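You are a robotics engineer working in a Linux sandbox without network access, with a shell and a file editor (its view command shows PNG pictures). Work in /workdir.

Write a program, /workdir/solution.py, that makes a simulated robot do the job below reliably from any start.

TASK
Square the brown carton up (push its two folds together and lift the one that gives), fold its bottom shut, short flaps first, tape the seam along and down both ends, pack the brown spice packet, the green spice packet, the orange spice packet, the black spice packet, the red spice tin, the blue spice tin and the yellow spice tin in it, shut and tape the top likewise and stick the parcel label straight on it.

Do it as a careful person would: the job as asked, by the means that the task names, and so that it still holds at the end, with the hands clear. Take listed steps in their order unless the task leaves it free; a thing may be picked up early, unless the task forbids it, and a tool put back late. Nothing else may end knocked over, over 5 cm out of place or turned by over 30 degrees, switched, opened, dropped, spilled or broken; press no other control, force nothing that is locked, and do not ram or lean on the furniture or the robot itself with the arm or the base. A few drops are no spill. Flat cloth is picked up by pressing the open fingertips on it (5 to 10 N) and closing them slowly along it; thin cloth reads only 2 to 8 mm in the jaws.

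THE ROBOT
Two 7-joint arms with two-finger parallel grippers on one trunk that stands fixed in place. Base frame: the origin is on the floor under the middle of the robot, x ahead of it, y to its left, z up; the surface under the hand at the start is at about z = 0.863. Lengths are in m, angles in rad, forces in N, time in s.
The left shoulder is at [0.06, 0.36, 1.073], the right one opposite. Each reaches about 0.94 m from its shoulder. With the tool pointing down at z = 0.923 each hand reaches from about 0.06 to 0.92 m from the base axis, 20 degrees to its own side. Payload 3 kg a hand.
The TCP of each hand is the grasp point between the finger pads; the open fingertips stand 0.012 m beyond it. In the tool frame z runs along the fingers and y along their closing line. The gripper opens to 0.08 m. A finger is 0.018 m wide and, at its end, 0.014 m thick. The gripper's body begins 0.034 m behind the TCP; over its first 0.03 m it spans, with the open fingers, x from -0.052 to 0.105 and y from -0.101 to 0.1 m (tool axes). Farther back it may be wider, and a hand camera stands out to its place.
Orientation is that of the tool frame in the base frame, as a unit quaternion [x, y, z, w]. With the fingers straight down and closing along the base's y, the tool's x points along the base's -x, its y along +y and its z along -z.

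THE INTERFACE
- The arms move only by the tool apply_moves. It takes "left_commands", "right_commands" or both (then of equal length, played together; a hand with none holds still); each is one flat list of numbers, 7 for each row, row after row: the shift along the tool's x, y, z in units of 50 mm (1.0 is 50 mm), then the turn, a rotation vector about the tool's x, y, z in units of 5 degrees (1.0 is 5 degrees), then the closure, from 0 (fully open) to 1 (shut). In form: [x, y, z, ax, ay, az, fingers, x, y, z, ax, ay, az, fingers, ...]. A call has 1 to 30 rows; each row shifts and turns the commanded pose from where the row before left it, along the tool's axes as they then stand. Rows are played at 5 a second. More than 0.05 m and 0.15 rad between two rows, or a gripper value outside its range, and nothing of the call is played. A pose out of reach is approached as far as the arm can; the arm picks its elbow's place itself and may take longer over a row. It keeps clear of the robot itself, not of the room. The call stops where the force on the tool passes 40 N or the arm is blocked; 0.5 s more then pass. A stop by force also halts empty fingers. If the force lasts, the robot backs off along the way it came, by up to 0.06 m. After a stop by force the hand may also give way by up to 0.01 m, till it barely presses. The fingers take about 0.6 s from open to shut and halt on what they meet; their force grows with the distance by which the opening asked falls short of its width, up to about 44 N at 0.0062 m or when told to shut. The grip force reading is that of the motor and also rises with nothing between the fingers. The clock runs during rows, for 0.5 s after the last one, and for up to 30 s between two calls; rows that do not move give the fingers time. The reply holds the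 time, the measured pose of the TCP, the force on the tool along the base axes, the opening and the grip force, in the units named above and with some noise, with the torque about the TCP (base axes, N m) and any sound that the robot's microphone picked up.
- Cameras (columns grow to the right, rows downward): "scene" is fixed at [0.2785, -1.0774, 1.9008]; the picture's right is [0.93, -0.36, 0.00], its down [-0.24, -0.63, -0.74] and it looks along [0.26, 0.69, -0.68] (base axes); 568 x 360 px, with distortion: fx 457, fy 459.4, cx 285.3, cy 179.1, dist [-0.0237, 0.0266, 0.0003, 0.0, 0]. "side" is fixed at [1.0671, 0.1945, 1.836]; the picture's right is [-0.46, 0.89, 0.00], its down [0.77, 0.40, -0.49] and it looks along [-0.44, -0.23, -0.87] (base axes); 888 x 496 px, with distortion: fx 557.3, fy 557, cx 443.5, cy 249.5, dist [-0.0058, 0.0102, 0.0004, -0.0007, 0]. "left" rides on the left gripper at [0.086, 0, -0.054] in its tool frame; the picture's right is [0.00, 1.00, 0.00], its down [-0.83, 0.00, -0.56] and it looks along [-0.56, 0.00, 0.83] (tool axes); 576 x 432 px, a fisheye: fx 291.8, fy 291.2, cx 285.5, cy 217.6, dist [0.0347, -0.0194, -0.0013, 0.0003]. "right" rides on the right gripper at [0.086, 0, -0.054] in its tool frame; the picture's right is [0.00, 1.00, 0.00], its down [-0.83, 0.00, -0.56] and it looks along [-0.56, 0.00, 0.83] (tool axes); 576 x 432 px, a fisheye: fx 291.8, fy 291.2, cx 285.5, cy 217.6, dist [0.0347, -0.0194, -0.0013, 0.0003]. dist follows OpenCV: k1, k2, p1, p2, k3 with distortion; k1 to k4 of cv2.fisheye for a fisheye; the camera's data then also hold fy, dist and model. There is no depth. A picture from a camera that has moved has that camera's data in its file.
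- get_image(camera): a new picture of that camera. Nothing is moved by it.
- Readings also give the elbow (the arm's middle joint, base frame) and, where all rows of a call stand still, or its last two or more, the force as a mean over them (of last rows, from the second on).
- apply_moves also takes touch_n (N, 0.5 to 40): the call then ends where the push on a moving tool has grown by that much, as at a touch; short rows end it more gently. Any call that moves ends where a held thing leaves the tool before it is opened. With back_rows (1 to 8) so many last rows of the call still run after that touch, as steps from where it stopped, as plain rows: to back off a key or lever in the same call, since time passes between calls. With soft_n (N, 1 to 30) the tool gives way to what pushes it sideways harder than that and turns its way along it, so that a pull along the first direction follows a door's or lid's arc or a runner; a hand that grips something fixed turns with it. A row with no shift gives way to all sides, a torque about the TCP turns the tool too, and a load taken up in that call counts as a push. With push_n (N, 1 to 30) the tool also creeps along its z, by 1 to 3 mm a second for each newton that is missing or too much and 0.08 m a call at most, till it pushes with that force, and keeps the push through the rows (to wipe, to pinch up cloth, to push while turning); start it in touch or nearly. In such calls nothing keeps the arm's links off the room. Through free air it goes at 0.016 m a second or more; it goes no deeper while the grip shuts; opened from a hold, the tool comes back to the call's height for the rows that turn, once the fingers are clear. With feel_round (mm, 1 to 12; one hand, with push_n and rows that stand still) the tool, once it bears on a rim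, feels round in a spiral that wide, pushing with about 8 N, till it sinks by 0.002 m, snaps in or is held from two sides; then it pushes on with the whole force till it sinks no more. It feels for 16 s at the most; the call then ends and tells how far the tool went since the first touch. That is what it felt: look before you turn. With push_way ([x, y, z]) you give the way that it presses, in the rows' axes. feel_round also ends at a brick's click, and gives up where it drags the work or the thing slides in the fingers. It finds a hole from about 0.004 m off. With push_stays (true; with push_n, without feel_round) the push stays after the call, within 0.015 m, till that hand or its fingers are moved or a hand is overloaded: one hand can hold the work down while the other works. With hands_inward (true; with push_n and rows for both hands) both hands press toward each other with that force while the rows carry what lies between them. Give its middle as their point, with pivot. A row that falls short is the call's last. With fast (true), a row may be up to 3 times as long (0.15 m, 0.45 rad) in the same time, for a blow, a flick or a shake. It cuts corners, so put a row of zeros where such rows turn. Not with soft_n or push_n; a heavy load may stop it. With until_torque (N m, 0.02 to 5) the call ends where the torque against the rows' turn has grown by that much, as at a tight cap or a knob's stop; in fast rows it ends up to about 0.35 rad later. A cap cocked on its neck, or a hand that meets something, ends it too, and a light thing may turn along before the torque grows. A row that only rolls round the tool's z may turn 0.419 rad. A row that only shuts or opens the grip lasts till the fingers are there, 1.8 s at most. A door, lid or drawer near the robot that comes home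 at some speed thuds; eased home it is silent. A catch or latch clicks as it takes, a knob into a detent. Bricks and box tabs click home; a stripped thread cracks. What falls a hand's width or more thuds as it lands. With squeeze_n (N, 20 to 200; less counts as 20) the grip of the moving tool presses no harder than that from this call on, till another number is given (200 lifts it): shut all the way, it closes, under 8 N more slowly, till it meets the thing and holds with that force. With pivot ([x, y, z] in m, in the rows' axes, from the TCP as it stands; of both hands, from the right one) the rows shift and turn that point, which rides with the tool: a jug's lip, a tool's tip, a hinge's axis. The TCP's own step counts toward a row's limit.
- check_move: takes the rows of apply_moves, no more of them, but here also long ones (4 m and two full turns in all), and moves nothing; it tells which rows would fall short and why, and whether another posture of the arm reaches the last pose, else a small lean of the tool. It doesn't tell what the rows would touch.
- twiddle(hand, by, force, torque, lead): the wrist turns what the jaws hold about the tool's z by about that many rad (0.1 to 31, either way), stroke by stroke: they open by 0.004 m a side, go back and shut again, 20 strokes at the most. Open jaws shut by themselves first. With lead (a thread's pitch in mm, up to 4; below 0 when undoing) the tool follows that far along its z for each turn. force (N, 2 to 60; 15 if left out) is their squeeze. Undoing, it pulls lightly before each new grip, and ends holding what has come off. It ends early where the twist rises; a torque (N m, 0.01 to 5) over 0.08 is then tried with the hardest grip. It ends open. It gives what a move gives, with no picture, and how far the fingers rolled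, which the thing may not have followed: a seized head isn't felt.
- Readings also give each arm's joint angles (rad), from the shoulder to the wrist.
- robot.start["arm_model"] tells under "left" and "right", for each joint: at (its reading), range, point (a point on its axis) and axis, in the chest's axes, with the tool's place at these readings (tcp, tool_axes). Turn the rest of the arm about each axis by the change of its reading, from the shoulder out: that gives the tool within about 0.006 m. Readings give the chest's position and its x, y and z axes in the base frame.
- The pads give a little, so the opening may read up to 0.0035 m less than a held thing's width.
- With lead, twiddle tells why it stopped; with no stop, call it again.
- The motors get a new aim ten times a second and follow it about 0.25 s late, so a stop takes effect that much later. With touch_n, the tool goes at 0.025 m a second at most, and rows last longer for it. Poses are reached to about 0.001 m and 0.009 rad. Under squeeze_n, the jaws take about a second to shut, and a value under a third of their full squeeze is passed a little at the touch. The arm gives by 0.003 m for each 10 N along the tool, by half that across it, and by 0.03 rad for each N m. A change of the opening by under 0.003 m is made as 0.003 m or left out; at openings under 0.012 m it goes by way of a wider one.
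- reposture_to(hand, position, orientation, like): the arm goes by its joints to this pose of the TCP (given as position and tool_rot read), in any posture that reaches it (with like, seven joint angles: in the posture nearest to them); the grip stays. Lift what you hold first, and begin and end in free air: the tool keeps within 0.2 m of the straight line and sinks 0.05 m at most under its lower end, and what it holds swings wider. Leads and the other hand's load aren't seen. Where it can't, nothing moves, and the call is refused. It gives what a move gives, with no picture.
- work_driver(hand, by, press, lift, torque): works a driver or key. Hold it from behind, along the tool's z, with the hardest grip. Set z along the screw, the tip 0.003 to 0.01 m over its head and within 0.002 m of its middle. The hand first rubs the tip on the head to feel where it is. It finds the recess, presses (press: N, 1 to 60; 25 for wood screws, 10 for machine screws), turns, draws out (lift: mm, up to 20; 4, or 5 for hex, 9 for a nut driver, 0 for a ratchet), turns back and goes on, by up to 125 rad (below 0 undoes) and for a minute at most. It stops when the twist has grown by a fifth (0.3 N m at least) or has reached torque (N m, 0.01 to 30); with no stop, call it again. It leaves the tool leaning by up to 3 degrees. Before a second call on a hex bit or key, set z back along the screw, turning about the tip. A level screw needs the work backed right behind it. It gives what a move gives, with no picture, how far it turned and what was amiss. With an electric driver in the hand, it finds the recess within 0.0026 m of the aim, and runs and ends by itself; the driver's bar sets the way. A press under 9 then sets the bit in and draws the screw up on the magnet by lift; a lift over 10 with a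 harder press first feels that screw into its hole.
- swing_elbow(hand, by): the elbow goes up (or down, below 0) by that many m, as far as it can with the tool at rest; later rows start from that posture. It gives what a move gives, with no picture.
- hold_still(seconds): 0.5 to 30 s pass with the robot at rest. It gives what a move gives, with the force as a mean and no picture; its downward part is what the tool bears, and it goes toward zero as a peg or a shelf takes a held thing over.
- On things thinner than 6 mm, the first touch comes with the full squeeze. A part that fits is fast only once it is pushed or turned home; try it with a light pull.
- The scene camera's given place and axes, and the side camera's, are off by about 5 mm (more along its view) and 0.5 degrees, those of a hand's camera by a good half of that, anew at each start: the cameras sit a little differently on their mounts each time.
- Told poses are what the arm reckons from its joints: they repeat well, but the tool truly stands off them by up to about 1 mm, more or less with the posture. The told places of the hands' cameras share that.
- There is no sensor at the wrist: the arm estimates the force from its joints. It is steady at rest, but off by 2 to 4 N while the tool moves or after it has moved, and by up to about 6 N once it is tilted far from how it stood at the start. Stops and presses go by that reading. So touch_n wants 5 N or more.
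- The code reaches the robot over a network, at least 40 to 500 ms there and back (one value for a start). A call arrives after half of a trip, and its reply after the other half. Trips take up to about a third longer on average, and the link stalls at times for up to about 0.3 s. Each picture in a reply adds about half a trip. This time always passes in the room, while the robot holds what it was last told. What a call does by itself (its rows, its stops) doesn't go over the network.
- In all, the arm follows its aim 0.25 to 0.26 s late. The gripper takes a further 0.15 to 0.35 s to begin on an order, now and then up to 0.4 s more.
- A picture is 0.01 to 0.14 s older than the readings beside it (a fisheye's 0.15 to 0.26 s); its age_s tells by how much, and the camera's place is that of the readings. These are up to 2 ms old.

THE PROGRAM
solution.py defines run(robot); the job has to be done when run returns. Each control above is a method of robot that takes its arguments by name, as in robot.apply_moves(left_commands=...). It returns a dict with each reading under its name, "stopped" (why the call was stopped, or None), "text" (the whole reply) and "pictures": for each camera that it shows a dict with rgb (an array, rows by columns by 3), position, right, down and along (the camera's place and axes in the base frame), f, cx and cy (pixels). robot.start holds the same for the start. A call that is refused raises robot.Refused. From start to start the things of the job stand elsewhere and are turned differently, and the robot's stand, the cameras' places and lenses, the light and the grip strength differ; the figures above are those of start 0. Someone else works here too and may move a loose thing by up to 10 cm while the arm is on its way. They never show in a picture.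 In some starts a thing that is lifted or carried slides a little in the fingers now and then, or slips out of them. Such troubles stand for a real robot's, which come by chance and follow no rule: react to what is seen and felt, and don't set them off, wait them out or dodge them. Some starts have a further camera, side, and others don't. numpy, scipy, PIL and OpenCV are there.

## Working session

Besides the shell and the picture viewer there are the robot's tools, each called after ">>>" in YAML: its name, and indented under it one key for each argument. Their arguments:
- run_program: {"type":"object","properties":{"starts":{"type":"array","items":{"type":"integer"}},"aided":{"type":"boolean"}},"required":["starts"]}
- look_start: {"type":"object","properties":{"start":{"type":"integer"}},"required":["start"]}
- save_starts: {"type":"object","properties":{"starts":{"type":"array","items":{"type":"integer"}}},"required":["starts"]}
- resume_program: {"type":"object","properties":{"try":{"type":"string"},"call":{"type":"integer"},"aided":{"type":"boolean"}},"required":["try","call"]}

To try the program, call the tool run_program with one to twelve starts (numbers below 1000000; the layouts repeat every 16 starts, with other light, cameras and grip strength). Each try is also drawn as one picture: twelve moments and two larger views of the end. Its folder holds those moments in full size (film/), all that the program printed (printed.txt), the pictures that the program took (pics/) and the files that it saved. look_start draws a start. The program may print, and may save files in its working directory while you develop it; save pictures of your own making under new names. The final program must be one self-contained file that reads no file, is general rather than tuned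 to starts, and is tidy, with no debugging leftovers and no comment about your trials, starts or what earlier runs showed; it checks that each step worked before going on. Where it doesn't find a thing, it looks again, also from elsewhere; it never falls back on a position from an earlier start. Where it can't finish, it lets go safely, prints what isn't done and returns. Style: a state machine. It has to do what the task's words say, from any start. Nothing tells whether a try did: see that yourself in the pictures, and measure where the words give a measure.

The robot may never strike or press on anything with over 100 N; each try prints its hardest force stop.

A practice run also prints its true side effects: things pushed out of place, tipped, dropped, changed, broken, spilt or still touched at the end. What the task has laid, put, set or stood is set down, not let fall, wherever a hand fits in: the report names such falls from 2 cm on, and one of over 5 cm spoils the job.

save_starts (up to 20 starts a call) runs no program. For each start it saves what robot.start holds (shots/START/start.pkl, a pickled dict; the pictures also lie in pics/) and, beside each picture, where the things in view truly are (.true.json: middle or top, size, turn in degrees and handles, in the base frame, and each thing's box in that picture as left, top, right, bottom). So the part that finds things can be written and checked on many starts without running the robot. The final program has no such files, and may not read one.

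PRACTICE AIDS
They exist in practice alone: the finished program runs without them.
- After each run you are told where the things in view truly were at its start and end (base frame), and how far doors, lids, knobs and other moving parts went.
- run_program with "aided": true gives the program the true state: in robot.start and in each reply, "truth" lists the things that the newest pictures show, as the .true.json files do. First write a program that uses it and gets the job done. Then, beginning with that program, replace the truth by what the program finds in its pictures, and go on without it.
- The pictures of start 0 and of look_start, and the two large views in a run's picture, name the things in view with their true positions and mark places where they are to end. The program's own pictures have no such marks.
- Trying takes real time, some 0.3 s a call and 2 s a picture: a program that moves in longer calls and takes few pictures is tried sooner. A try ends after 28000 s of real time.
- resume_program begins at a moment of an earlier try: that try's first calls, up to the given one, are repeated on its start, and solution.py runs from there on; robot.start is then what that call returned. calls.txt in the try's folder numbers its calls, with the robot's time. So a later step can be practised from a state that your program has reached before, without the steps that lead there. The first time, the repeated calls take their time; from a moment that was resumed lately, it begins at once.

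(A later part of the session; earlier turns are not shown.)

```bash
cd /workdir && cat dev/a_motion.py dev/b_sight.py
```

```text
import collections
import contextlib
import functools
import itertools
import math
import numpy as np
import cv2
from scipy.optimize import least_squares, minimize
from scipy.spatial.transform import Rotation

X, Y, Z = np.eye(3)
HANDS = ("left", "right")
SIDE = {"left": 1, "right": -1}
TABLE = 0.863


def sind(a):
    return math.sin(math.radians(a))


def cosd(a):
    return math.cos(math.radians(a))


def unit(v):
    v = np.asarray(v, float)
    return v / np.linalg.norm(v)


def turn(axis, deg):
    return Rotation.from_rotvec(unit(axis) * math.radians(deg)).as_matrix()


def tool(along, camera):
    """Tool axes with the fingers pointing along `along` and the camera on the side `camera`."""
    z = unit(along)
    x = unit(np.asarray(camera, float) - z * np.dot(camera, z))
    return np.column_stack([x, np.cross(z, x), z])


def down(yaw=0.0, pitch=0.0):
    return turn(Z, yaw) @ turn(Y, -pitch) @ tool(-Z, -X)


SHOULDER = {"left": np.array([0.06, 0.36, 1.073]), "right": np.array([0.06, -0.36, 1.073])}


def wrap(deg, middle=0.0, period=360.0):
    return (deg - middle + period / 2) % period - period / 2 + middle


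def heading(v):
    return math.degrees(math.atan2(v[1], v[0]))


def easy_yaw(hand, p):
    """The yaw at which the last joint stands in the middle of its range."""
    return heading(p - SHOULDER[hand]) + (-45 if hand == "left" else 45)


def split(hand, p, R):
    """A pose as seven numbers that can be blended without passing the wrist's limit: place, tilt and yaw."""
    axis = np.cross(-Z, R[:, 2])
    tilt = axis / max(np.linalg.norm(axis), 1e-9) * math.acos(np.clip(-R[2, 2], -1, 1))
    camera = Rotation.from_rotvec(-tilt).apply(R[:, 0])
    return np.array([*p, *tilt, wrap(heading(-camera), easy_yaw(hand, p))])


def join(v):
    return np.array(v[:3]), Rotation.from_rotvec(v[3:6]).as_matrix() @ down(v[6])


def duration(a, b, speed, spin):
    """Seconds from one pose to another. Near the table the hand sinks slowly enough to stop in time."""
    sinking = (a[0][2] - b[0][2]) / 0.08 if b[0][2] < TABLE + 0.25 else 0
    return max(np.linalg.norm(b[0] - a[0]) / speed, Rotation.from_matrix(a[1].T @ b[1]).magnitude() / spin, sinking)


class Trouble(Exception):
    """A step did not go as planned."""


class Slipped(Trouble):
    """The jaws have lost what they held."""


class Arms:
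    """Plays paths on one or both hands and keeps track of what they were last told.

    A path is a list of steps (position, axes, opening); what is None or left out stays as it is."""

    def __init__(self, robot):
        self.robot, self.last = robot, robot.start
        self.told_opening = {h: min(self.opening(h), 0.08) for h in HANDS}
        self.aim = {h: self.pose(h) for h in HANDS}
        self.heard, self.loaded = "", ()

    def pose(self, hand):
        return np.array(self.last[hand + "_position"], float), Rotation.from_quat(self.last[hand + "_tool_rot"]).as_matrix()

    def force(self, hand):
        return np.array(self.last[hand + "_ft_force"], float)

    def opening(self, hand):
        return self.last[hand + "_opening"]

    def filled(self, hand, path):
        steps = [(*self.aim[hand], self.told_opening[hand])]
        for step in path:
            steps.append(tuple(old if new is None else new for old, new in itertools.zip_longest(steps[-1], step)))
        return [(np.asarray(p, float), R, opening) for p, R, opening in steps]

    def move(self, speed=0.15, spin=0.65, **options):
        """Plays the paths given as left= and right=. Tells whether a touch that was asked for ended them."""
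        paths = {h: self.filled(h, options.pop(h)) for h in HANDS if h in options}
        rows = {h: [] for h in paths}
        for legs in zip(*(zip(path, path[1:]) for path in paths.values())):
            n = max(1, math.ceil(5 * max(duration(a, b, speed, spin) for a, b in legs) - 1e-6))
            for h, ((p, R, _), (q, Q, opening)) in zip(paths, legs):
                step = Rotation.from_matrix(R.T @ Q).as_rotvec() / n
                for _ in range(n):
                    rows[h].append([*(R.T @ (q - p) / n / 0.05), *np.degrees(step) / 5, np.clip(1 - opening / 0.08, 0, 1)])
                    R = R @ Rotation.from_rotvec(step).as_matrix()
        for i in range(0, len(rows[next(iter(rows))]), 30):
            self.last = self.robot.apply_moves(**{h + "_commands": np.ravel(rows[h][i:i + 30]).tolist() for h in rows}, **options)
            self.heard += " ".join(line for line in self.last["text"].splitlines() if "heard" in line)
            if self.last["stopped"]:
                break
        stopped = self.last["stopped"]
        short = "push_n" not in options and any(np.linalg.norm(self.pose(h)[0] - path[-1][0]) > 0.02 for h, path in paths.items())
        for h, path in paths.items():
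            self.aim[h] = self.pose(h) if stopped or short or "push_n" in options else path[-1][:2]
            self.told_opening[h] = path[-1][2]
        if stopped and "as much as was asked" in stopped:
            return True
        if stopped and "left the tool" in stopped:
            self.loaded = tuple(h for h in self.loaded if f"({h} hand)" not in stopped)
            raise Slipped("the held thing has slipped out")
        if stopped or short:
            raise Trouble(stopped or "a pose was out of reach")
        return False

    def wait(self, seconds):
        self.last = self.robot.hold_still(seconds=seconds)

    def sweep(self, poses, keys, speed=0.15, spin=0.65, **options):
        """Moves through `keys`; `poses` turns the numbers of a key, or any blend of two, into a step for each hand."""
        keys = np.array(keys, float).reshape(len(keys), -1)
        steps = [poses(*keys[0])]
        for a, b in zip(keys, keys[1:]):
            fine = [poses(*key) for key in np.linspace(a, b, 9)]
            seconds = 8 * max(duration(u[h], v[h], speed, spin) for u, v in zip(fine, fine[1:]) for h in u)
            steps += [poses(*key) for key in np.linspace(a, b, max(1, math.ceil(seconds * 5.05)) + 1)[1:]]
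        return self.move(speed, spin, **{h: [step[h] for step in steps] for h in steps[0]}, **options)

    def travel(self, speed=0.22, spin=0.72, **paths):
        """Like move, for free air: turns each hand the way round that its wrist allows, and lets it settle."""
        keys = np.hstack([[[*split(h, p, R), opening] for p, R, opening in self.filled(h, [*path, (), ()])] for h, path in paths.items()])
        self.sweep(lambda *v: {h: (*join(v[8 * i:8 * i + 7]), v[8 * i + 7]) for i, h in enumerate(paths)}, keys, speed, spin)

    def press(self, hand, way, newtons, rows=8):
        """Pushes along `way` and keeps that push until the hand is next moved."""
        self.move(**{hand: [()] * rows}, push_n=newtons, push_way=(self.aim[hand][1].T @ unit(way)).tolist(), push_stays=True)

    def raise_elbow(self, hand):
        """An elbow that has sagged would be in the other arm's way, and it makes the wrist's housing dip."""
        p, R = self.pose(hand)
        sideways = unit(np.cross(p - 0.21 * R[:, 2] - SHOULDER[hand], Z))
        if abs((self.last[hand + "_elbow"] - SHOULDER[hand]) @ sideways) > 0.03:
            self.last = self.robot.swing_elbow(hand=hand, by=0.15)

    def unwind(self, hand):
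        """High over the table: sets the elbow back on top where the joints of the upper arm have wound up."""
        (p, R), joints = self.aim[hand], self.last[hand + "_joint angles"]
        if abs(joints[2]) > 0.4 and p[2] > TABLE + 0.27:
            like = [math.radians(heading(p - 0.21 * R[:, 2] - SHOULDER[hand])), -0.3, 0, 2, 0, 1.3, joints[6]]
            with contextlib.suppress(self.robot.Refused):
                self.last = self.robot.reposture_to(hand=hand, position=p.tolist(), orientation=Rotation.from_matrix(R).as_quat().tolist(), like=like)
                self.aim[hand] = self.pose(hand)

    def trim(self, *hands):
        """In free air: takes out whatever lies between where the hands were told to be and where they are."""
        goals = {h: [self.aim[h]] * 2 for h in hands}
        self.aim.update({h: self.pose(h) for h in hands})
        self.move(**goals)

    def shut(self, *hands, newtons=200):
        self.move(**{h: [(None, None, 0.0)] * 5 for h in hands}, squeeze_n=newtons)

    def check_grip(self, hand, least):
        if self.opening(hand) < least:
            self.loaded = ()
            raise Slipped("there is nothing in the fingers")

    def lower(self):
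        """Lowers the load until it stands on something."""
        depth = min(self.aim[h][0][2] for h in self.loaded) - TABLE - 0.02
        self.move(**{h: [(self.aim[h][0] - depth * Z,)] for h in self.loaded}, touch_n=6)
        self.loaded = ()


# ---------------------------------------------------------------- the shapes of things

HALF_L, HALF_W, FLAP = 0.122, 0.0875, 0.085
ITEMS = ("brown", "green", "orange", "black", "red", "blue", "yellow")
TINS = ITEMS[4:]


def block(x0, x1, y0, y1, z0, z1):
    return np.array([(x, y, z) for z in (z0, z1) for x in (x0, x1) for y in (y0, y1)], float)


def drum(x, y, r, z0, z1, arc=range(0, 360, 20)):
    return np.array([(x + r * cosd(a), y + r * sind(a), z) for z in (z0, z1) for a in arc])


def drawing(*corners):
    """A drawing on the leaning page of the leaflet, from its corners as (sideways, height)."""
    return np.array([(h / 2, -u, h) for u, h in corners])


def on_edge(hub_side):
    """The tape gun standing on its edge, with the roll's hub to the left (1) or right (-1)."""
    pitch = {1: 20, -1: -6.6}[hub_side]
    axes = np.array([(cosd(pitch), sind(pitch), 0), (0, 0, hub_side), hub_side * np.array([sind(pitch), -cosd(pitch), 0])])
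    parts = [("orange", drum(0.1315, 0.027, 0.053, 0.004, 0.054)), ("red", block(-0.067, 0.067, -0.011, 0.011, 0.016, 0.042))]
    return [(colour, (corners - (-0.067, 0.011 * hub_side, 0.029)) @ axes.T - 0.067 * X) for colour, corners in parts]


HUB_SIDE = {"gun on its roll": 1, "gun on its roller": -1}
# A thing is a list of convex parts, each with its colour, in the thing's own axes and above the table.
SHAPES = {
    **{name: [(name, block(-0.035, 0.035, -0.022, 0.022, 0, 0.038))] for name in ITEMS[:4]},
    **{name: [(name, drum(0, 0, 0.0235, 0.008, 0.039))] for name in TINS},
    "flat": [("card", block(-0.206, 0.206, -0.1355, 0.1355, 0, 0.01))],
    "gun": [("red", drum(0.1315, 0.027, 0.036, 0.054, 0.055)), ("red", block(-0.067, 0.067, -0.011, 0.011, 0.016, 0.042))],
    "gun upside down": [("red", drum(0.1315, -0.027, 0.036, 0.054, 0.055, range(210, 331, 20))),
                        ("red", block(-0.067, 0.052, -0.011, 0.011, 0.01, 0.036))],
    **{form: on_edge(side) for form, side in HUB_SIDE.items()},
    "feeder": [("dark", block(-0.028, 0.08, -0.059, 0.059, 0, 0.074)), ("print", block(-0.057, 0.057, -0.038, 0.038, 0.075, 0.075))],
    "label": [("pale", block(-0.038, 0.057, -0.038, 0.038, 0.105, 0.105))],
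    "leaflet": [("ink", drawing((-0.146, 0.055), (-0.113, 0.082), (-0.05, 0.062), (-0.052, 0.035), (-0.085, 0.013), (-0.144, 0.033))),
                ("ink", drawing((0.054, 0.014), (0.054, 0.076), (0.151, 0.076), (0.151, 0.014))),
                ("ink", drawing((-0.097, 0.142), (-0.065, 0.158), (-0.005, 0.14), (-0.006, 0.115), (-0.035, 0.097), (-0.094, 0.118)))],
}
FALLEN = {"gun": ["gun upside down", *HUB_SIDE]}
YAWS = {**{name: range(0, 180, 20) for name in ITEMS}, **dict.fromkeys(TINS, [0]),
        "flat": range(0, 180, 6), "gun": range(0, 360, 10), "feeder": range(-45, 46, 10), "leaflet": range(-40, 41, 5)}


def lying_tube(angle):
    """The opened carton on its side, about the middle of its lower wall, with its narrow walls at that angle."""
    corners = block(-0.1233, 0.1233, -0.1355, 0.1355, 0, 1)
    return [("card", corners * [1, 1, 0.007 + 0.171 * sind(angle)] + 0.171 * cosd(angle) * corners[:, 2:] * X)]


def standing(height, angle):
    """The upright carton, with its upper long flaps hinged at that height and folded in by that angle."""
    ridge, top = 0.088 - FLAP * sind(angle), height + FLAP * cosd(angle) + 0.001
    return [("card", np.vstack([block(-0.1205, 0.1205, -0.087, 0.087, height - 0.101, height),
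                                block(-0.121, 0.121, -0.079, 0.079, 0, height if angle else top),
                                block(-0.112, 0.112, -0.087, 0.087, 0, height), block(-0.112, 0.112, -ridge, ridge, top, top)]))]


def placed(points, pose):
    """Points of a thing in the base frame, for its pose: x, y, yaw and, for a carton that is not quite square, skew."""
    yaw, skewed = pose[2], sum(pose[2:])
    return np.asarray(points, float) @ [[cosd(yaw), sind(yaw), 0], [-sind(skewed), cosd(skewed), 0], Z] + [pose[0], pose[1], TABLE]


# ---------------------------------------------------------------- sight

# Hue, its spread, and the saturation from which a colour counts in full.
HUES = {"brown": (19, 5, 0.48), "green": (96, 22, 0.33), "orange": (31, 5, 0.6), "red": (1, 8, 0.48),
        "blue": (220, 20, 0.42), "yellow": (48, 7, 0.68), "card": (29, 10, 0.3), "ink": (26, 14, 0.28)}
CELL = 0.004
AREA = np.stack(np.meshgrid(np.arange(0.15, 1.15, CELL), np.arange(-0.85, 0.65, CELL), [TABLE], indexing="ij"), -1)[:, :, 0]


def ramp(v, none, full):
    return np.clip((v - none) / (full - none), 0, 1)


class View:
    """A picture of a hand camera, with its colours taken relative to those of the bare table."""

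    def __init__(self, picture, hand, opening, mount):
        self.picture, self.hand = picture, hand
        self.remount(mount)
        rgb = cv2.GaussianBlur(np.float32(picture["rgb"]), (0, 0), 0.8)
        row, column = np.indices(rgb.shape[:2]) - np.array([picture["cy"], picture["cx"]])[:, None, None]
        aside = abs(column) - 1180 * opening
        finger = (row > 64) & (aside > -10) & (aside < 58 + 1.1 * (row - 64))
        self.hidden = finger | (row > 155) | (np.hypot(row, column) > 1.07 * picture["f"])
        self.maps = {}

        bare = self.sample(rgb, AREA[40:190:3, 70:295:3]).reshape(-1, 3)
        bare = bare[bare.min(1) >= 0.8 * bare.max(1)]
        bare = bare if len(bare) > 50 else rgb.reshape(-1, 3)
        white = np.median(bare[bare[:, 1] >= np.median(bare[:, 1])], axis=0)
        self.hue, saturation, self.value = cv2.split(cv2.cvtColor(np.float32(rgb / white), cv2.COLOR_RGB2HSV))
        self.saturation = saturation * self.value / (self.value + 0.04)

    def remount(self, mount):
        """Corrects the camera's told place by a shift and a small turn in its own axes."""
        told = np.array([self.picture[k] for k in ("right", "down", "along")], float)
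        self.eye = self.picture["position"] + mount[:3] @ told
        self.axes = Rotation.from_rotvec(mount[3:]).as_matrix().T @ told
        self.plans = {}

    def cast(self, points):
        """The places on the table that these points hide."""
        return self.eye + (points - self.eye) * ((self.eye[2] - TABLE) / np.maximum(self.eye[2] - points[:, 2:], 0.01))

    def sample(self, image, points):
        """What a picture-sized array holds where the points show, and NaN where they don't."""
        x, y, z = np.moveaxis((points - self.eye) @ self.axes.T, -1, 0)
        c, r = self.picture, np.maximum(np.hypot(x, y), 1e-9)
        angle = np.minimum(np.arctan2(r, z), 1.3)
        scale = angle * np.polyval([*c["dist"][::-1], 1], angle ** 2) / r
        u, v = np.float32(x * scale * c["f"] + c["cx"]), np.float32(y * scale * c["fy"] + c["cy"])
        values = cv2.remap(image, u, v, cv2.INTER_LINEAR, borderMode=cv2.BORDER_REPLICATE)
        values[cv2.remap(self.hidden.view(np.uint8), u, v, cv2.INTER_NEAREST, borderValue=1) > 0] = np.nan
        return values

    def likeness(self, colour):
        """From 0 to 1 for each pixel."""
        if colour not in self.maps:
            if colour in HUES:
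                hue, spread, full = HUES[colour]
                like = np.exp(-0.5 * (wrap(self.hue - hue) / spread) ** 2) * ramp(self.saturation, 0.05, full)
                like = like * (ramp(self.saturation, 0.75, 0.5) if colour == "card" else 1)
            elif colour == "black":
                like = cv2.morphologyEx(ramp(self.value, 0.75, 0.27) * ramp(self.saturation, 0.45, 0.25), cv2.MORPH_CLOSE, np.ones((7, 7)))
            elif colour == "dark":
                like = ramp(self.value, 0.75, 0.4) * ramp(self.saturation, 0.45, 0.25)
            elif colour == "bright":
                like = ramp(self.value, 0.55, 0.85) * ramp(self.saturation, 0.28, 0.12)
            elif colour == "pale":
                like = ramp(self.value, 0.35, 0.6) * ramp(self.saturation, 0.28, 0.12)
            else:
                like = 1 - self.likeness("dark")
            self.maps[colour] = np.float32(like)
        return self.maps[colour]

    def learn(self, colour, points):
        """Takes all that differs from the usual colour at these points as a colour of its own."""
        hue, saturation = (np.nanmedian(self.sample(channel, points)) for channel in (self.hue, self.saturation))
        self.maps[colour] = np.float32(1 - np.exp(-0.5 * ((wrap(self.hue - hue) / 7) ** 2 + ((self.saturation - saturation) / 0.12) ** 2)))

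    def contrast(self, colour, corners, reach):
        """Round the outline of a convex part: by how much more of its colour there is just inside than just outside."""
        ahead = corners.mean(0) - self.eye
        plane = tool(ahead, self.axes[0])[:, :2]
        rays = corners - self.eye
        flat = rays @ plane * (ahead @ ahead / np.maximum(rays @ ahead, 1e-3))[:, None]
        hull = flat[cv2.convexHull(np.float32(flat), returnPoints=False)[:, 0]]
        edges = np.roll(hull, -1, axis=0) - hull
        lengths = np.linalg.norm(edges, axis=1) + 1e-9
        ends = np.cumsum(lengths)
        along = (np.arange(90) + 0.5) / 90 * ends[-1]
        k = np.searchsorted(ends, along)
        way = edges[k] / lengths[k, None]
        points = hull[k] + way * (along - ends[k] + lengths[k])[:, None]
        offsets = reach * np.array([-7, -5, -3, -1, 1, 3, 5, 7])[:, None, None] / 8
        values = self.sample(self.likeness(colour), self.eye + ahead + (points + offsets * way[:, ::-1] * [1, -1]) @ plane.T)
        steps = values[:4].mean(0) - values[4:].mean(0)
        return steps[~np.isnan(steps)]


def plan(views, colour, height):
    """A map, seen from above, of where a colour shows at some height over the table."""
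    for v in views:
        if (colour, height) not in v.plans:
            v.plans[colour, height] = v.sample(v.likeness(colour), AREA + height * Z)
    maps = np.array([v.plans[colour, height] for v in views])
    return np.nansum(maps, axis=0) / np.maximum((~np.isnan(maps)).sum(0), 1).astype(np.float32)


def agreement(views, parts, pose, reach=0.005):
    """How well a thing at that pose explains the pictures: near 1 at best, near 0 where it is not there or not in sight."""
    steps = np.concatenate([v.contrast(colour, placed(corners, pose), reach) for colour, corners in parts for v in views])
    return float(steps.sum() / max(len(steps), 45 * len(parts)))


def refine(views, parts, pose, spread=0.012):
    """The pose near this one that explains the pictures best, and its agreement."""
    size = max(np.ptp(np.vstack([c for _, c in parts])[:, :2], axis=0)) / 2
    for reach in np.geomspace(spread, 0.005, 2 if spread < 0.02 else 3):
        simplex = np.vstack([pose, pose + np.diag([reach, reach] + [math.degrees(reach / size)] * (len(pose) - 2)) * 0.6])
        best = minimize(lambda p: -agreement(views, parts, p, reach), pose, method="Nelder-Mead",
                        options={"initial_simplex": simplex, "xatol": 0.1, "fatol": 0.001, "maxfev": 30 * len(pose)})
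        pose = best.x
    return pose, -best.fun


def search(views, parts, yaws, where):
    """The best pose for a thing among the cells `where`, and its agreement."""
    scores = []
    for yaw in yaws:
        total = 0
        for colour, corners in parts:
            cells = placed(corners, (0, 0, yaw))[:, 1::-1] / CELL
            n = int(abs(cells).max()) + 6
            inside = cv2.fillConvexPoly(np.zeros((2 * n + 1, 2 * n + 1), np.float32), cv2.convexHull(np.int32(np.round(cells + n))), 1)
            round_it = cv2.dilate(inside, np.ones((7, 7))) - inside
            height = round(float(corners[:, 2].max() if len(corners) > 6 else corners[:, 2].mean()), 3)
            total = total + cv2.filter2D(plan(views, colour, height), -1, inside / inside.sum() - round_it / round_it.sum())
        scores.append(total)
    best, found = np.where(where, np.max(scores, axis=0), -9), []
    while len(found) < (2 if any(a > 0.25 for _, a in found) else 8):
        i, j = np.unravel_index(np.argmax(best), best.shape)
        starts = [np.array([*AREA[i, j, :2], yaw]) for yaw in yaws]
        pose, score = refine(views, parts, max(starts, key=lambda pose: agreement(views, parts, pose, 0.012)))
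        found.append((pose, score * (np.linalg.norm(AREA[where][:, :2] - pose[:2], axis=1).min() < 0.008)))
        best[max(i - 10, 0):i + 11, max(j - 10, 0):j + 11] = -9
    return max(found, key=lambda f: f[1])


def find_mounts(views):
    """How the two cameras truly sit on the hands: so that all views agree on where the table's pattern lies."""
    step = 0.0015
    cells = np.stack(np.meshgrid(np.arange(0.25, 0.95, step), np.arange(-0.6, 0.45, step), [TABLE], indexing="ij"), -1)[:, :, 0]
    patterns, bare = [], []
    for v in views:
        value = np.nan_to_num(v.sample(v.value, cells)) + 0.01
        patterns.append(np.uint8(np.clip(128 + 400 * (value / cv2.GaussianBlur(value, (0, 0), 8) - 1), 0, 255)))
        bare.append(cv2.erode(np.uint8(v.sample(v.likeness("pale"), cells) > 0.5), np.ones((25, 25))))
    pairs = []
    for a, b in itertools.combinations(range(len(views)), 2):
        here = cv2.goodFeaturesToTrack(patterns[a], 40, 0.1, 25, mask=bare[a] & bare[b], blockSize=15)
        if here is not None:
            there, found, _ = cv2.calcOpticalFlowPyrLK(patterns[a], patterns[b], here, None, winSize=(27, 27), maxLevel=2)
            ends = [cells[0, 0] + step * p[found > 0] @ np.array([Y, X]) for p in (here, there)]
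            pairs.append([(views[k], (p - views[k].eye) @ views[k].axes.T) for k, p in zip((a, b), ends)])

    def misfit(sigmas):
        mounts = dict(zip(HANDS, sigmas.reshape(2, 6) * np.repeat([0.003, 0.005], 3)))
        for v in views:
            v.remount(mounts[v.hand])
        gaps = [np.subtract(*(v.cast(v.eye + rays @ v.axes) for v, rays in pair))[:, :2].ravel() for pair in pairs]
        return np.concatenate([sigmas, *(g / 0.001 for g in gaps)]), mounts

    return misfit(least_squares(lambda s: misfit(s)[0], np.zeros(12), loss="cauchy").x)[1]


def table_corner(views):
    """The pose of the table's near left corner, from where its bright top ends."""
    ahead, aside = np.arange(0.13, 0.85, CELL), np.arange(-0.3, 0.6, CELL)
    cells, best = np.stack(np.meshgrid(ahead, aside, [0], indexing="ij"), -1)[:, :, 0], (-np.inf, None)
    for yaw in range(-6, 7):
        bright = np.array([v.sample(v.likeness("bright"), placed(cells, (0, 0, yaw))) for v in views])
        bright = np.nansum(bright, axis=0) / np.maximum((~np.isnan(bright)).sum(0), 1)
        near = np.convolve(bright[:, aside < 0.3].mean(1), [1, 1, 1, 0, -1, -1, -1], "same") * (ahead > 0.15) * (ahead < 0.34)
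        left = np.convolve(bright[ahead > 0.35].mean(0), [-1, -1, -1, 0, 1, 1, 1], "same") * (aside > 0.3)
        corner = placed((ahead[near.argmax()], aside[left.argmax()], 0), (0, 0, yaw))
        best = max(best, (near.max() + left.max(), (*corner[:2], yaw)), key=lambda b: b[0])
    return best[1]


def slotted_end(views, pose):
    """The flat carton's pose, turned so that its x runs from the narrow upper wall to the wide one."""
    slots = np.array([(-0.033, y, 0.009) for y in np.linspace(0.06, 0.125, 8) for y in (y, -y)])

    def shade(yaw):
        across = placed(slots, (*pose[:2], yaw)) + np.linspace(-0.008, 0.008, 9)[:, None, None] * (turn(Z, yaw) @ X)
        values = np.hstack([v.sample(v.value, across) for v in views])
        return np.nanmean(values.min(0) / values.max(0))
    return np.array([*pose[:2], wrap(min((pose[2], pose[2] + 180), key=shade), -90)])
```

```bash
cd /workdir && cat dev/c_room.py; cat dev/z_dev.py | head -130
```

```text
# ---------------------------------------------------------------- room to move

# The bulk of a thing: upright boxes with rounded corners, as (x0, x1, y0, y1, top, radius) in its own axes.
BULK = {
    **{name: [(-0.035, 0.035, -0.022, 0.022, 0.038, 0)] for name in ITEMS[:4]},
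    **{name: [(-0.024, 0.024, -0.024, 0.024, 0.039, 0.024)] for name in TINS},
    "gun": [(-0.067, 0.09, -0.012, 0.012, 0.044, 0), (0.0785, 0.1845, -0.026, 0.08, 0.055, 0.053), (0.16, 0.25, -0.046, 0.004, 0.056, 0.012)],
    "feeder": [(-0.028, 0.08, -0.059, 0.059, 0.076, 0), (-0.057, 0.057, -0.038, 0.038, 0.076, 0)],
    "leaflet": [(h / 2 - 0.02, 0.19, -0.21, 0.21, h, 0) for h in np.linspace(0.038, 0.266, 7)],
    "flat": [(-0.206, 0.206, -0.1355, 0.1355, 0.01, 0)],
    "open": [(-0.127, 0.127, -0.092, 0.092, 0.192, 0)],
}


def distance(points, bulk, pose):
    """From each point to a thing of that bulk and pose; below zero inside it. Poses may be given as arrays."""
    c, s = np.cos(np.radians(pose[2])), np.sin(np.radians(pose[2]))
    dx, dy = points[..., 0] - pose[0], points[..., 1] - pose[1]
    x, y, least = c * dx + s * dy, c * dy - s * dx, np.inf
    for x0, x1, y0, y1, top, radius in bulk:
        u, v = abs(x - (x0 + x1) / 2) - (x1 - x0) / 2 + radius, abs(y - (y0 + y1) / 2) - (y1 - y0) / 2 + radius
        beside = np.hypot(np.maximum(u, 0), np.maximum(v, 0)) + np.minimum(np.maximum(u, v), 0) - radius
        least = np.minimum(least, np.maximum(beside, points[..., 2] - TABLE - top))
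    return least


def lattice(x0, x1, y0, y1, z0, z1, step=0.018):
    sides = [np.linspace(a, b, math.ceil((b - a) / step) + 1) for a, b in ((x0, x1), (y0, y1), (z0, z1))]
    return np.array(list(itertools.product(*sides)))


@functools.cache
def outline(name):
    points = np.vstack([lattice(*part[:4], 0, 0, 0.006) for part in BULK[name]])
    return points[abs(distance(points, BULK[name], (0, 0, 0))) < 0.003]


def rim(name, pose):
    """Points round the foot of a thing."""
    return placed(outline(name), pose)


PALM = np.vstack([lattice(-0.013, 0.013, -0.1, 0.1, -0.034, -0.034), lattice(-0.021, 0.021, -0.1, 0.1, -0.105, -0.06),
                  lattice(-0.052, -0.052, -0.016, 0.016, -0.085, -0.041), lattice(0.075, 0.105, -0.015, 0.015, -0.085, -0.047),
                  *(drum(0, 0, 0.047, z, z - 0.025) for z in (-0.105, -0.155))])


def hand_points(hand, p, R, opening):
    """Points on a hand and on the wrist's housing, which stands out toward the shoulder."""
    fingers = [(x, k * (opening / 2 + y), z) for x in (-0.009, 0.009) for k in (-1, 1) for y, z in ((0, 0.012), (0.014, 0.012), (0.019, -0.012), (0.026, -0.03))]
    back = R.T @ (SHOULDER[hand] - p)
    housing = placed(lattice(0.05, 0.13, -0.13, 0.13, -0.16, -0.16, 0.03), (0, 0, heading(back))) - TABLE * Z
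    return p + np.vstack([fingers, PALM, housing]) @ R.T


def in_reach(hand, p, R):
    wrist = p - 0.21 * R[:, 2] - SHOULDER[hand]
    along = wrist @ R[:, 2]
    turned = split(hand, p, R)[6] - easy_yaw(hand, p)
    return 0.2 < math.hypot(np.linalg.norm(wrist - along * R[:, 2]) - 0.088, along) < 0.708 and abs(turned) < 153


def reachable(hand, p, R):
    """This position, drawn toward the shoulder as far as it takes to reach it."""
    way = unit((SHOULDER[hand] - p) * [1, 1, 0])
    return next((p + back * way for back in np.arange(0, 0.3, 0.01) if in_reach(hand, p + back * way, R)), p)


# Where the arms do each part of the work with ease, as the carton's pose.
STAND_AT, SHUT_AT, PACK_AT = (0.5, 0.0, 90.0), (0.538, 0.02, 176.0), (0.52, -0.05, 143.0)
TURNING = [(-0.158, 0.158, -0.158, 0.158, 1, 0.158)]
SQUARING = [(-0.212, 0.212, -0.142, 0.142, 1, 0), (-0.24, 0.24, -0.046, 0.046, 1, 0)]
FIXED = ("gun", "feeder", "leaflet")
LANE_OFFSET = 0.012
GUN_GRIP, GUN_TOOL, ROLLER = np.array([0.067, 0.0, 0.025]), down(0, 13), np.array([0.2355, -0.032, 0.029])
# For each way that the gun may lie: places along its handle, and heights, at which it can be slid.
HANDLE = {"gun": [(x, 0.047) for x in (0.055, 0.035, 0, -0.04)], "gun upside down": [(x, 0.04) for x in (0.035, 0, -0.04)],
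          **dict.fromkeys(HUB_SIDE, [(-0.045, 0.021)])}
ROLL_TOP = {"gun": (0.1315, 0.027, 0.055), "gun upside down": (0.1315, -0.027, 0.057), **dict.fromkeys(HUB_SIDE, (0.11, 0, 0.106))}


def gun_in_the_open(yaw):
    """The tape gun's pose in the middle of the free space between the carton and the label's feeder."""
    return np.array([0.49 - 0.09 * cosd(yaw), -0.3 - 0.09 * sind(yaw), yaw])


class Room:
    """Where things stand on the table, and where that leaves space to work."""

    def __init__(self):
        self.at, self.form, self.corner = {}, {}, None

    def items(self):
        return [name for name in ITEMS if name in self.at]

    def on_table(self, points):
        """How far points lie within the table's near and left edges."""
        return -distance(points, [(0, 2, -2, 0, 1, 0)], self.corner)

    def region(self, name, unknown=ITEMS):
        """The cells of the table in which a thing can be, leaving aside the `unknown` things."""
        x, y, within = AREA[..., 0], AREA[..., 1], self.on_table(AREA)
        if name not in ITEMS:
            return (within > 0.04) & (x > (0.6 if name == "leaflet" else 0)) & (y < (-0.2 if name == "feeder" else 1))
        free = [distance(AREA, BULK[other], self.at[other]) > 0.01 for other in (*FIXED, "open", *ITEMS) if other in self.at and other not in unknown]
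        return np.all([within > 0.005, x < 1.02, y > -0.3, *free], axis=0)

    def clearance(self, points, **changes):
        """How near some points come to any thing; `changes` gives other poses for things, or None to leave them out."""
        return min(distance(points, BULK[name], pose).min() for name, pose in {**self.at, **changes}.items() if pose is not None)

    def space_for(self, p, R, opening, hand="left", **changes):
        """A hand's clearance as it comes along its fingers to this pose; below zero where it can't get there."""
        if not (in_reach(hand, p, R) and in_reach(hand, p - 0.08 * R[:, 2], R)):
            return -1.0
        points = np.vstack([hand_points(hand, p - back * R[:, 2], R, opening) for back in (0, 0.03)])
        return min(self.clearance(points, **changes), 2 * (points[:, 2].min() - TABLE))

    def grasp(self, name, pose, for_packing, **changes):
        """The left hand's best pose and opening for taking an item, or None."""
        tin, best = name in TINS, (-np.inf, None)
        if for_packing:
            ways = itertools.product(range(0, 360, 15 if tin else 180), (0,), (0,), (0 if tin else LANE_OFFSET,))
        else:
            ways = itertools.product(range(0, 360, 15) if tin else (0, 25, 90, 155, 180, 205, 270, 335),
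                                     (0, 10, -10, 20, -20, 30, -30, 40, -40), (0, 10, -10), (0,) if tin else (0, 0.02, -0.02))
        for twist, pitch, roll, offset in ways:
            R, askew = down(pose[2] + twist, pitch) @ turn(X, roll), 0 if tin else abs(wrap(twist, 0, 180))
            opening = 0.066 if tin else 0.08 if askew else 0.062
            p = placed((0, 0, 0.031 if for_packing else 0.026), pose) - offset * turn(Z, pose[2] + twist) @ X
            effort = abs(pitch) / 3000 + abs(roll) / 1000 + abs(offset) / 4 + (0.012 if askew else 0)
            effort += abs(wrap(pose[2] + twist - easy_yaw("left", p))) / 50000
            if 0.016 - effort > best[0] and not (askew and offset):
                space = self.space_for(p, R, opening, **{name: None, **changes})
                if space > 0.004 and min(space, 0.016) - effort > best[0]:
                    best = min(space, 0.016) - effort, (p, R, opening)
        return best[1]

    def is_free(self, name, path):
        """Whether the left hand can carry that item through these poses."""
        keys = [split("left", *pose) for pose in path]
        return all(self.space_for(*join(key), 0.05, **{name: None}) > 0.003 for a, b in zip(keys, keys[1:]) for key in np.linspace(a, b, 7))

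    def first_to_shift(self, name):
        """The item itself, unless a neighbour is all that keeps the hand from it."""
        others = [other for other in self.items() if other != name]
        if self.grasp(name, self.at[name], False):
            return name
        grasp = self.grasp(name, self.at[name], False, **dict.fromkeys(others))
        if grasp is None:
            return name
        return min(others, key=lambda other: distance(hand_points("left", *grasp), BULK[other], self.at[other]).min())

    def pressing(self, hand, name, top):
        """Poses with the shut fingertips on that point of a thing, the best first."""
        tips, poses = block(-0.009, 0.009, -0.014, 0.014, 0.012, 0.012), []
        for yaw, pitch, roll in itertools.product(range(0, 360, 20), (-14, 0, 14), range(-40, 41, 10)):
            R = down(yaw, pitch) @ turn(X, roll)
            corners = tips @ R.T
            p = placed(top, self.at[name]) - corners[corners[:, 2] < corners[:, 2].min() + 0.001].mean(0)
            if (space := self.space_for(p, R, 0, hand, **{name: None})) > 0.004:
                poses.append((min(space, 0.02) - (abs(roll) + abs(pitch)) / 1e4, p, R))
        return [pose[1:] for pose in sorted(poses, key=lambda pose: -pose[0])]

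    def dragging(self, name):
        """For an item that can't be grasped: a pose with the shut fingertips on its top, and a shift after which it can be."""
        pose, poses = self.at[name], self.pressing("left", name, (0, 0, 0.039))[:10]
        for length, way in itertools.product((0.09, 0.05), heading([0.55, 0.3] - pose[:2]) + np.array([0, 25, -25, 50, -50, 75, -75])):
            steps = np.linspace(0.3, 1, 4)[:, None] * length * (turn(Z, way) @ X)
            if all(self.clearance(rim(name, pose + step), **{name: None}) > 0.003 for step in steps) and self.grasp(name, pose + steps[-1], False):
                for p, R in poses:
                    if all(self.space_for(p + step, R, 0, **{name: None}) > 0.002 for step in steps):
                        return p, R, steps[-1]
        return None

    @staticmethod
    def leeway(points, path):
        """How far some points keep from the flat carton on this path, and from the work that follows."""
        turning = min(distance(points, TURNING, at).min() for at in (STAND_AT, SHUT_AT, PACK_AT))
        if path is None:
            return turning
        return min(turning, distance(points, SQUARING, path[-1]).min(), distance(points[:, None], BULK["flat"], path.T).min() - 0.008)

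    def parking(self, name, grasp, path):
        """A pose out of the way at which an item so grasped can be set down and later taken up, and the hand's pose for it."""
        old, spots = self.at[name], []
        for x, y, yaw in itertools.product(np.arange(0.29, 0.74, 0.02), np.arange(0.11, 0.52, 0.02), (0,) if name in TINS else (0, 45, 90, 135)):
            points = rim(name, (x, y, yaw))
            space = min(self.clearance(points, **{name: None, "flat": None}), self.leeway(points, path) + 0.02, self.on_table(points).min())
            if space > 0.015 and self.leeway(points, path) > 0.008 and math.dist((x, y), old[:2]) > 0.04:
                spots.append((min(space, 0.045) - 0.02 * math.dist((x, y), old[:2]), (x, y, yaw)))
        for _, (x, y, yaw) in sorted(spots, reverse=True):
            if self.grasp(name, (x, y, yaw), True, open=self.at.get("open", PACK_AT), flat=None):
                for twist in sorted(wrap(yaw - old[2] + np.arange(0, 360, 30 if name in TINS else 180)), key=abs):
                    p, R = turn(Z, twist) @ (grasp[0] - [*old[:2], 0]) + [x, y, 0], turn(Z, twist) @ grasp[1]
                    if self.space_for(p, R, grasp[2], **{name: None}) > 0.008:
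                        return np.array([x, y, yaw]), p, R
        return None

    def can_take_gun(self, pose, space=0.003):
        hands = [hand_points("right", placed(GUN_GRIP + ahead * X, pose), turn(Z, pose[2]) @ GUN_TOOL, 0.05) for ahead in (-0.015, -0.005, 0.005)]
        return self.clearance(np.vstack(hands), gun=None, open=None) > space

    def gun_stand(self, home):
        """The pose nearest to the tape gun's own at which the right hand has room to take it."""
        shifts = sorted(itertools.product(np.arange(-0.1, 0.05, 0.01), np.arange(-0.1, 0.1, 0.01), (0,)), key=np.linalg.norm)
        return next((pose for pose in home + shifts if all(self.can_take_gun(pose + 0.006 * k * Y, 0.008) for k in (-1, 0, 1))
                     and self.clearance(rim("gun", pose), gun=None) > 0.005 and self.leeway(rim("gun", pose), None) > 0), home)

    def gun_rim(self, pose):
        return placed(outline("gun") * [1, -1 if self.form["gun"] == "gun upside down" else 1, 1], pose)

    def gun_slide(self, goal):
        """The right hand's poses for sliding the tape gun there by its handle, if that can be done. Wide turns are made in the open."""
        start = self.at["gun"]
        yaws = np.linspace(start[2], wrap(goal[2], start[2]), 8)
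        turning = [gun_in_the_open(yaw) for yaw in yaws] if np.ptp(yaws) > 25 else []
        poses, best = [*turning, (*goal[:2], yaws[-1])], (-np.inf, None)
        poses = [*np.linspace(start, poses[0], 5, endpoint=False), *poses]
        if min(distance(self.gun_rim(pose), BULK["open"], self.at["open"]).min() for pose in poses[1:]) < 0:
            return None
        for (x, height), twist in itertools.product(HANDLE[self.form["gun"]], (0, 180)):
            steps = [(placed((x, 0, height), pose), down(pose[2] + twist)) for pose in poses]
            spaces = [self.clearance(hand_points("right", *step, 0.05), gun=None) for step in steps]
            free = np.cumprod([in_reach("right", *step) and space > -0.002 for step, space in zip(steps, spaces)])
            if free[5]:
                best = max(best, (min(*spaces, 0.004) + 0.01 * free.mean() + x / 100, steps[:free.sum()]), key=lambda b: b[0])
        return best[1]

    def gun_dragging(self):
        """A pose with the right hand's shut fingertips on the tape gun's roll, and a shift that takes it toward the open."""
        pose, top, best = self.at["gun"], ROLL_TOP[self.form["gun"]], (-np.inf, None)
        way = placed((0.54, -0.32, top[2]), (0, 0, 0)) - placed(top, pose)
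        for length, angle in itertools.product((0.04, 0.1, 0.17, 0.24), range(-90, 91, 15)):
            steps = np.linspace(0.2, 1, 5)[:, None] * length * (turn(Z, angle) @ unit(way))
            rims = [self.gun_rim(pose + step) for step in steps]
            rubbing = sum(max(0.01 - self.clearance(points, gun=None), 0) for points in rims)
            gain = -np.linalg.norm(way - steps[-1]) - 3 * rubbing + 3 * min(self.on_table(rims[-1]).min(), 0)
            best = max(best, (gain, steps), key=lambda b: b[0])
        for p, R in self.pressing("right", "gun", top):
            if all(self.space_for(p + step, R, 0, "right", gun=None) > 0.002 for step in best[1]):
                return p, R, best[1][-1]
        return None

    def righting_place(self):
        """The pose in the open, turned no more than it need be, at which the fallen tape gun can be laid the right way up."""
        yaw = self.at["gun"][2]
        if self.form["gun"] in HUB_SIDE:
            poses = [gun_in_the_open(yaw + twist) for twist in sorted(range(-180, 180, 10), key=abs)]
            return next((pose for pose in poses if all(self.gun_tipping(pose + twist * Z) for twist in (-10, 0, 10))), poses[0])
        return gun_in_the_open(wrap(0, yaw, 180))

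    def gun_tipping(self, pose):
        """The right hand's poses for tipping the tape gun by its roll onto its plate, if there is room for that."""
        k = HUB_SIDE[self.form["gun"]]
        edge, top = placed((0.11, -k * 0.027, 0), pose), placed((0.11, 0, 0.095), pose)
        turns = [turn(turn(Z, pose[2]) @ X, k * angle) for angle in range(0, 51, 10)]
        steps = [(edge + Q @ (top - edge), Q @ down(pose[2])) for Q in turns]
        steps.append((steps[-1][0] - 0.08 * steps[-1][1][:, 2], steps[-1][1]))
        fall = placed(lattice(0.05, 0.24, -0.19, 0, 0.02, 0.02) * [1, k, 1], pose)
        points = np.vstack([fall, *(hand_points("right", *step, 0.08) for step in steps)])
        free = min(self.clearance(points, gun=None), self.on_table(fall).min()) > 0.005
        return steps if free and all(in_reach("right", *step) for step in steps) else None

    def squaring_room(self, pose):
        """The least space between the fixed things and the carton or the right hand while it is squared there."""
        e = turn(Z, pose[2]) @ X
        hands = [hand_points("right", placed((x, 0, 0.015), pose), turn(np.cross(Z, e), -6) @ tool(-Z, e), 0.05) for x in (0.205, 0.226)]
        return min(distance(np.vstack([*hands, rim("flat", pose)]), BULK[name], self.at[name]).min() for name in FIXED)

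    def ready(self, pose):
        """Whether the flat carton can be squared where it lies."""
        return 0.575 < pose[0] < 0.64 and -0.12 < pose[1] < 0.1 and -109 < pose[2] < -78 and self.squaring_room(pose) > 0.006

    def slide_path(self):
        """The flat carton's way to a pose at which it can be squared, clear of the fixed things and of most items."""
        start, t = self.at["flat"], np.linspace(0, 1, 15)[:, None]
        if self.ready(start):
            return start[None]
        fixed = np.vstack([rim(name, self.at[name]) for name in FIXED])[::2, None]
        rims = [rim(name, self.at[name])[::2] for name in self.items()]
        wanted = np.minimum(distance(fixed, BULK["flat"], start).min() - 0.002 + 0.08 * t[:, 0], 0.018)
        best = (np.inf, None)
        for goal in itertools.product((0.59, 0.61, 0.625), np.arange(-0.1, 0.09, 0.02), (-103, -94, -85)):
            if self.squaring_room(goal) > 0.016:
                lost = [self.leeway(r, np.array([goal])) < 0.008 for r in rims]
                for bow in itertools.product((0, -0.03, 0.03, -0.06), (0, 0.03, -0.03, 0.06), (0,)):
                    path = start + (goal - start) * np.hstack([t, t, t * t * (3 - 2 * t)]) + np.sin(np.pi * t) ** 0.7 * bow
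                    cost = 3 * np.linalg.norm(np.diff(path * [1, 1, 0.002], axis=0), axis=1).sum() + abs(goal[1])
                    if cost + sum(lost) < best[0] and (distance(fixed, BULK["flat"], path.T).min(0) >= wanted).all():
                        cost += sum(gone or self.leeway(r, path) < 0.008 for r, gone in zip(rims, lost))
                        best = min(best, (cost, path), key=lambda b: b[0])
        return best[1]

# ---------------- dev harness ----------------
import pickle, json, time, os
STD=('t:','stops so far','left_','right_','chest','left joints allow','right joints allow')
def f3(v,n=3): return '('+','.join('%.*f'%(n,x) for x in v)+')'
LOGF=open('log.txt','w'); JF=open('readings.txt','w')
def log(*a,**k): print(*a,file=LOGF,flush=True)
class Log:
    def __init__(s,robot):
        s._r=robot; s.start=robot.start; s.Refused=robot.Refused; s.n=0; s.truth={}; s.take(robot.start); s.quiet=False; s.abort=True; s.shots=[]; s.tag=''; s.op={}
    def take(s,r):
        s.now=r.get('truth',[]) or []
        for t in s.now: s.truth[t['name']]=t
    def brief(s):
        o=[]
        for t in s.now:
            n=t['name'].replace('brown carton','').strip()
            if 'now' in t: o.append('%s=%.1f'%(''.join(w[0] for w in n.split()),t['now']))
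            elif n=='': o.append('C%s y%.0f t%.0f'%(f3(t['centre']),t['yaw'],t['tilt']))
        return ' '.join(sorted(o))
    def __getattr__(s,name):
        fn=getattr(s._r,name)
        def call(**kw):
            s.n+=1
            try: r=fn(**kw)
            except s._r.Refused as e:
                log('#%d %s REFUSED %s'%(s.n,name,e)); raise
            if 'truth' in r: s.take(r)
            extra=[l for l in r['text'].split('\n') if not l.startswith(STD) and l!='taken' and l!=r.get('stopped')]
            if name=='get_image':
                s.shots.append(dict(tag=s.tag,opening=s.op.get(kw['camera']),hand=kw['camera'],pic={k:v for k,v in r['pictures'][kw['camera']].items() if k!='rgb'},truth=r.get('truth'),n=s.n)); pickle.dump(s.shots,open('shots.pkl','wb'))
                if not s.quiet: log('#%d img %s %s'%(s.n,kw['camera'],s.brief()))
                return r
            hs=[h for h in HANDS if h+'_commands' in kw or kw.get('hand')==h] or list(HANDS)
            o='#%d %s t%.0f'%(s.n,'' if name=='apply_moves' else name,r.get('t',0))
            if 'left_position' in r:
                s.op={h:r[h+'_opening'] for h in HANDS}; s.J={h:r[h+'_joint angles'] for h in HANDS}
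                print(json.dumps(dict(n=s.n,tag=s.tag,**{k:np.asarray(v).tolist() for k,v in r.items() if k.startswith(('left_','right_'))})),file=JF,flush=True)
                for h in hs: o+=' %s%s F%s o%.4f'%(h[0].upper(),f3(r[h+'_position'],4),f3(r[h+'_ft_force'],1),r[h+'_opening'])
            if name=='reposture_to': o+=' J'+f3(s.J[kw['hand']],2)
            if not s.quiet or r.get('stopped'): log(o,s.brief(),'STOP:'+str(r['stopped'])[:110] if r.get('stopped') else '',' | '.join(extra)[:400],flush=True)
            if s.abort and r.get('stopped') and 'touch_n' not in kw:
                s._r.get_image(camera='scene'); raise RuntimeError('stop')
            return r
        return call

def joints(A): log('   J',A.last['left_joint angles'],A.last['right_joint angles'])
def dump(r):
    for t in r.now:
        if 'spice' not in t['name']: log('  ',{k:v for k,v in t.items() if k not in('box','moves','shut_open','size','handles','axis')})
STATES='survey clear slide square stand place fold tape flip pack label smooth tidy'.split()
class Halt(Exception): pass
_refine=refine
def dev(robot,saved=None,until=None,hook=None):
    r=Log(robot); r.abort=False
    if saved: r.n=saved['n']; r.start=r.hold_still(seconds=0.5)
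    j=Job(r); dumps=[]; state='survey'
    if saved:
        j.room.at,j.room.corner=saved['at'],saved.get('corner') or (saved['edges'][0]+0.01,saved['edges'][1]-0.03,2); j.room.form={**{k:k for k in SHAPES},**saved.get('form',{})}; j.__dict__.update(saved['job']); state=saved['state']; j.packed=set(j.packed)
        j.box=Box(*saved['box']) if saved['box'] else None
        if not saved.get('off'): j.arms.aim,j.arms.told_opening=saved['aim'],saved['told']
    def wrapstate(name,fn):
        def call():
            r.tag=name; log('== %s (%s, try %d) @%d'%(name,j.side,j.attempt,r.n))
            dumps.append(pickle.loads(pickle.dumps(dict(n=r.n,state=name,at=j.room.at,form=j.room.form,corner=j.room.corner,box=j.box and (j.box.pose,j.box.height),aim=j.arms.aim,told=j.arms.told_opening,job={k:v for k,v in j.__dict__.items() if k not in('robot','arms','room','box','views') and not callable(v) and k!='put_back'}))))
            pickle.dump(dumps,open('states.pkl','wb'))
            if until and (name==until or name+j.side==until): raise Halt
            try: return fn()
            except (Trouble,robot.Refused) as e: log('!! %s: %s'%(name,e)); r.get_image(camera='scene'); raise
        return call
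    for name in STATES:
        if hasattr(j,name): setattr(j,name,wrapstate(name,getattr(j,name)))
    fd=j.find
    def find(views,names):
        m=fd(views,names); log('.. found',*['%s%s'%(j.room.form[n],f3(j.room.at[n])) for n in names if n not in m and (n in j.lifted or len(names)==1)],'missing' if m else '',*m); return m
    j.find=find
    fc=j.find_carton
    def find_carton(shapes,near,*a):
        pose,key=fc(shapes,near,*a); T={t['name']:t for t in r.now}; o=''
        if 'brown carton' in T:
            c=T['brown carton']; C=np.array(c['centre']); w=T.get('brown carton back wall'); e=turn(Z,c['yaw'])@X
            if 'flat' in j.room.at: C=C+0.0855*e
            elif c["tilt"]>60: C=C+0.0872*np.cross(e,Z)*np.sign(np.cross(e,Z)[:2]@(pose[:2]-C[:2]))
            o='err(%.0f,%.0f,%.1f)'%(*((pose[:2]-C[:2])*1e3),wrap(pose[2]-c['yaw'],0,180))
        log('-- carton %s key %s %s'%(f3(pose),key,o)); return pose,key
    j.find_carton=find_carton
    cf=j.confirm
    def confirm(hand,name,*within):
        old=j.room.at[name].copy()
        def refine(*a):
            p,s=_refine(*a); log('.. %s moved %s score %.2f'%(name,f3((p-old)*[1e3,1e3,1],0),s)); return p,s
        globals()['refine']=refine
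        try: return cf(hand,name,*within)
        finally: globals()['refine']=_refine
    j.confirm=confirm
    tb=j.track_box
    def track_box():
        old=j.box
        def refine(*a):
            p,s=_refine(*a); c=[t for t in r.now if t['name']=='brown carton']; e=''
            if c: e=f3((p[:2]-c[0]['centre'][:2]-0.0872*turn(Z,c[0]['yaw'])[:2,:2]@[0,-1])*1e3,0)
            log('.. box shift %.0f score %.2f err %s'%((p-old.pose)[:2]@old.d[:2]*1e3,s,e)); return p,s
        globals()['refine']=refine
        try: return tb()
        finally: globals()['refine']=_refine
    j.track_box=track_box
    ts=Box.tape_seen
    def tape_seen(b,*v):
        g=ts(b,*v); log('-- tape',' '.join('%d'%(100*x) for x in g)); return g
    Box.tape_seen=tape_seen
    if hook: hook(j,r)
    try: j.run(state)
    except (Halt,SystemExit): pass
    log('== end @%d'%r.n)
    return j,r
```

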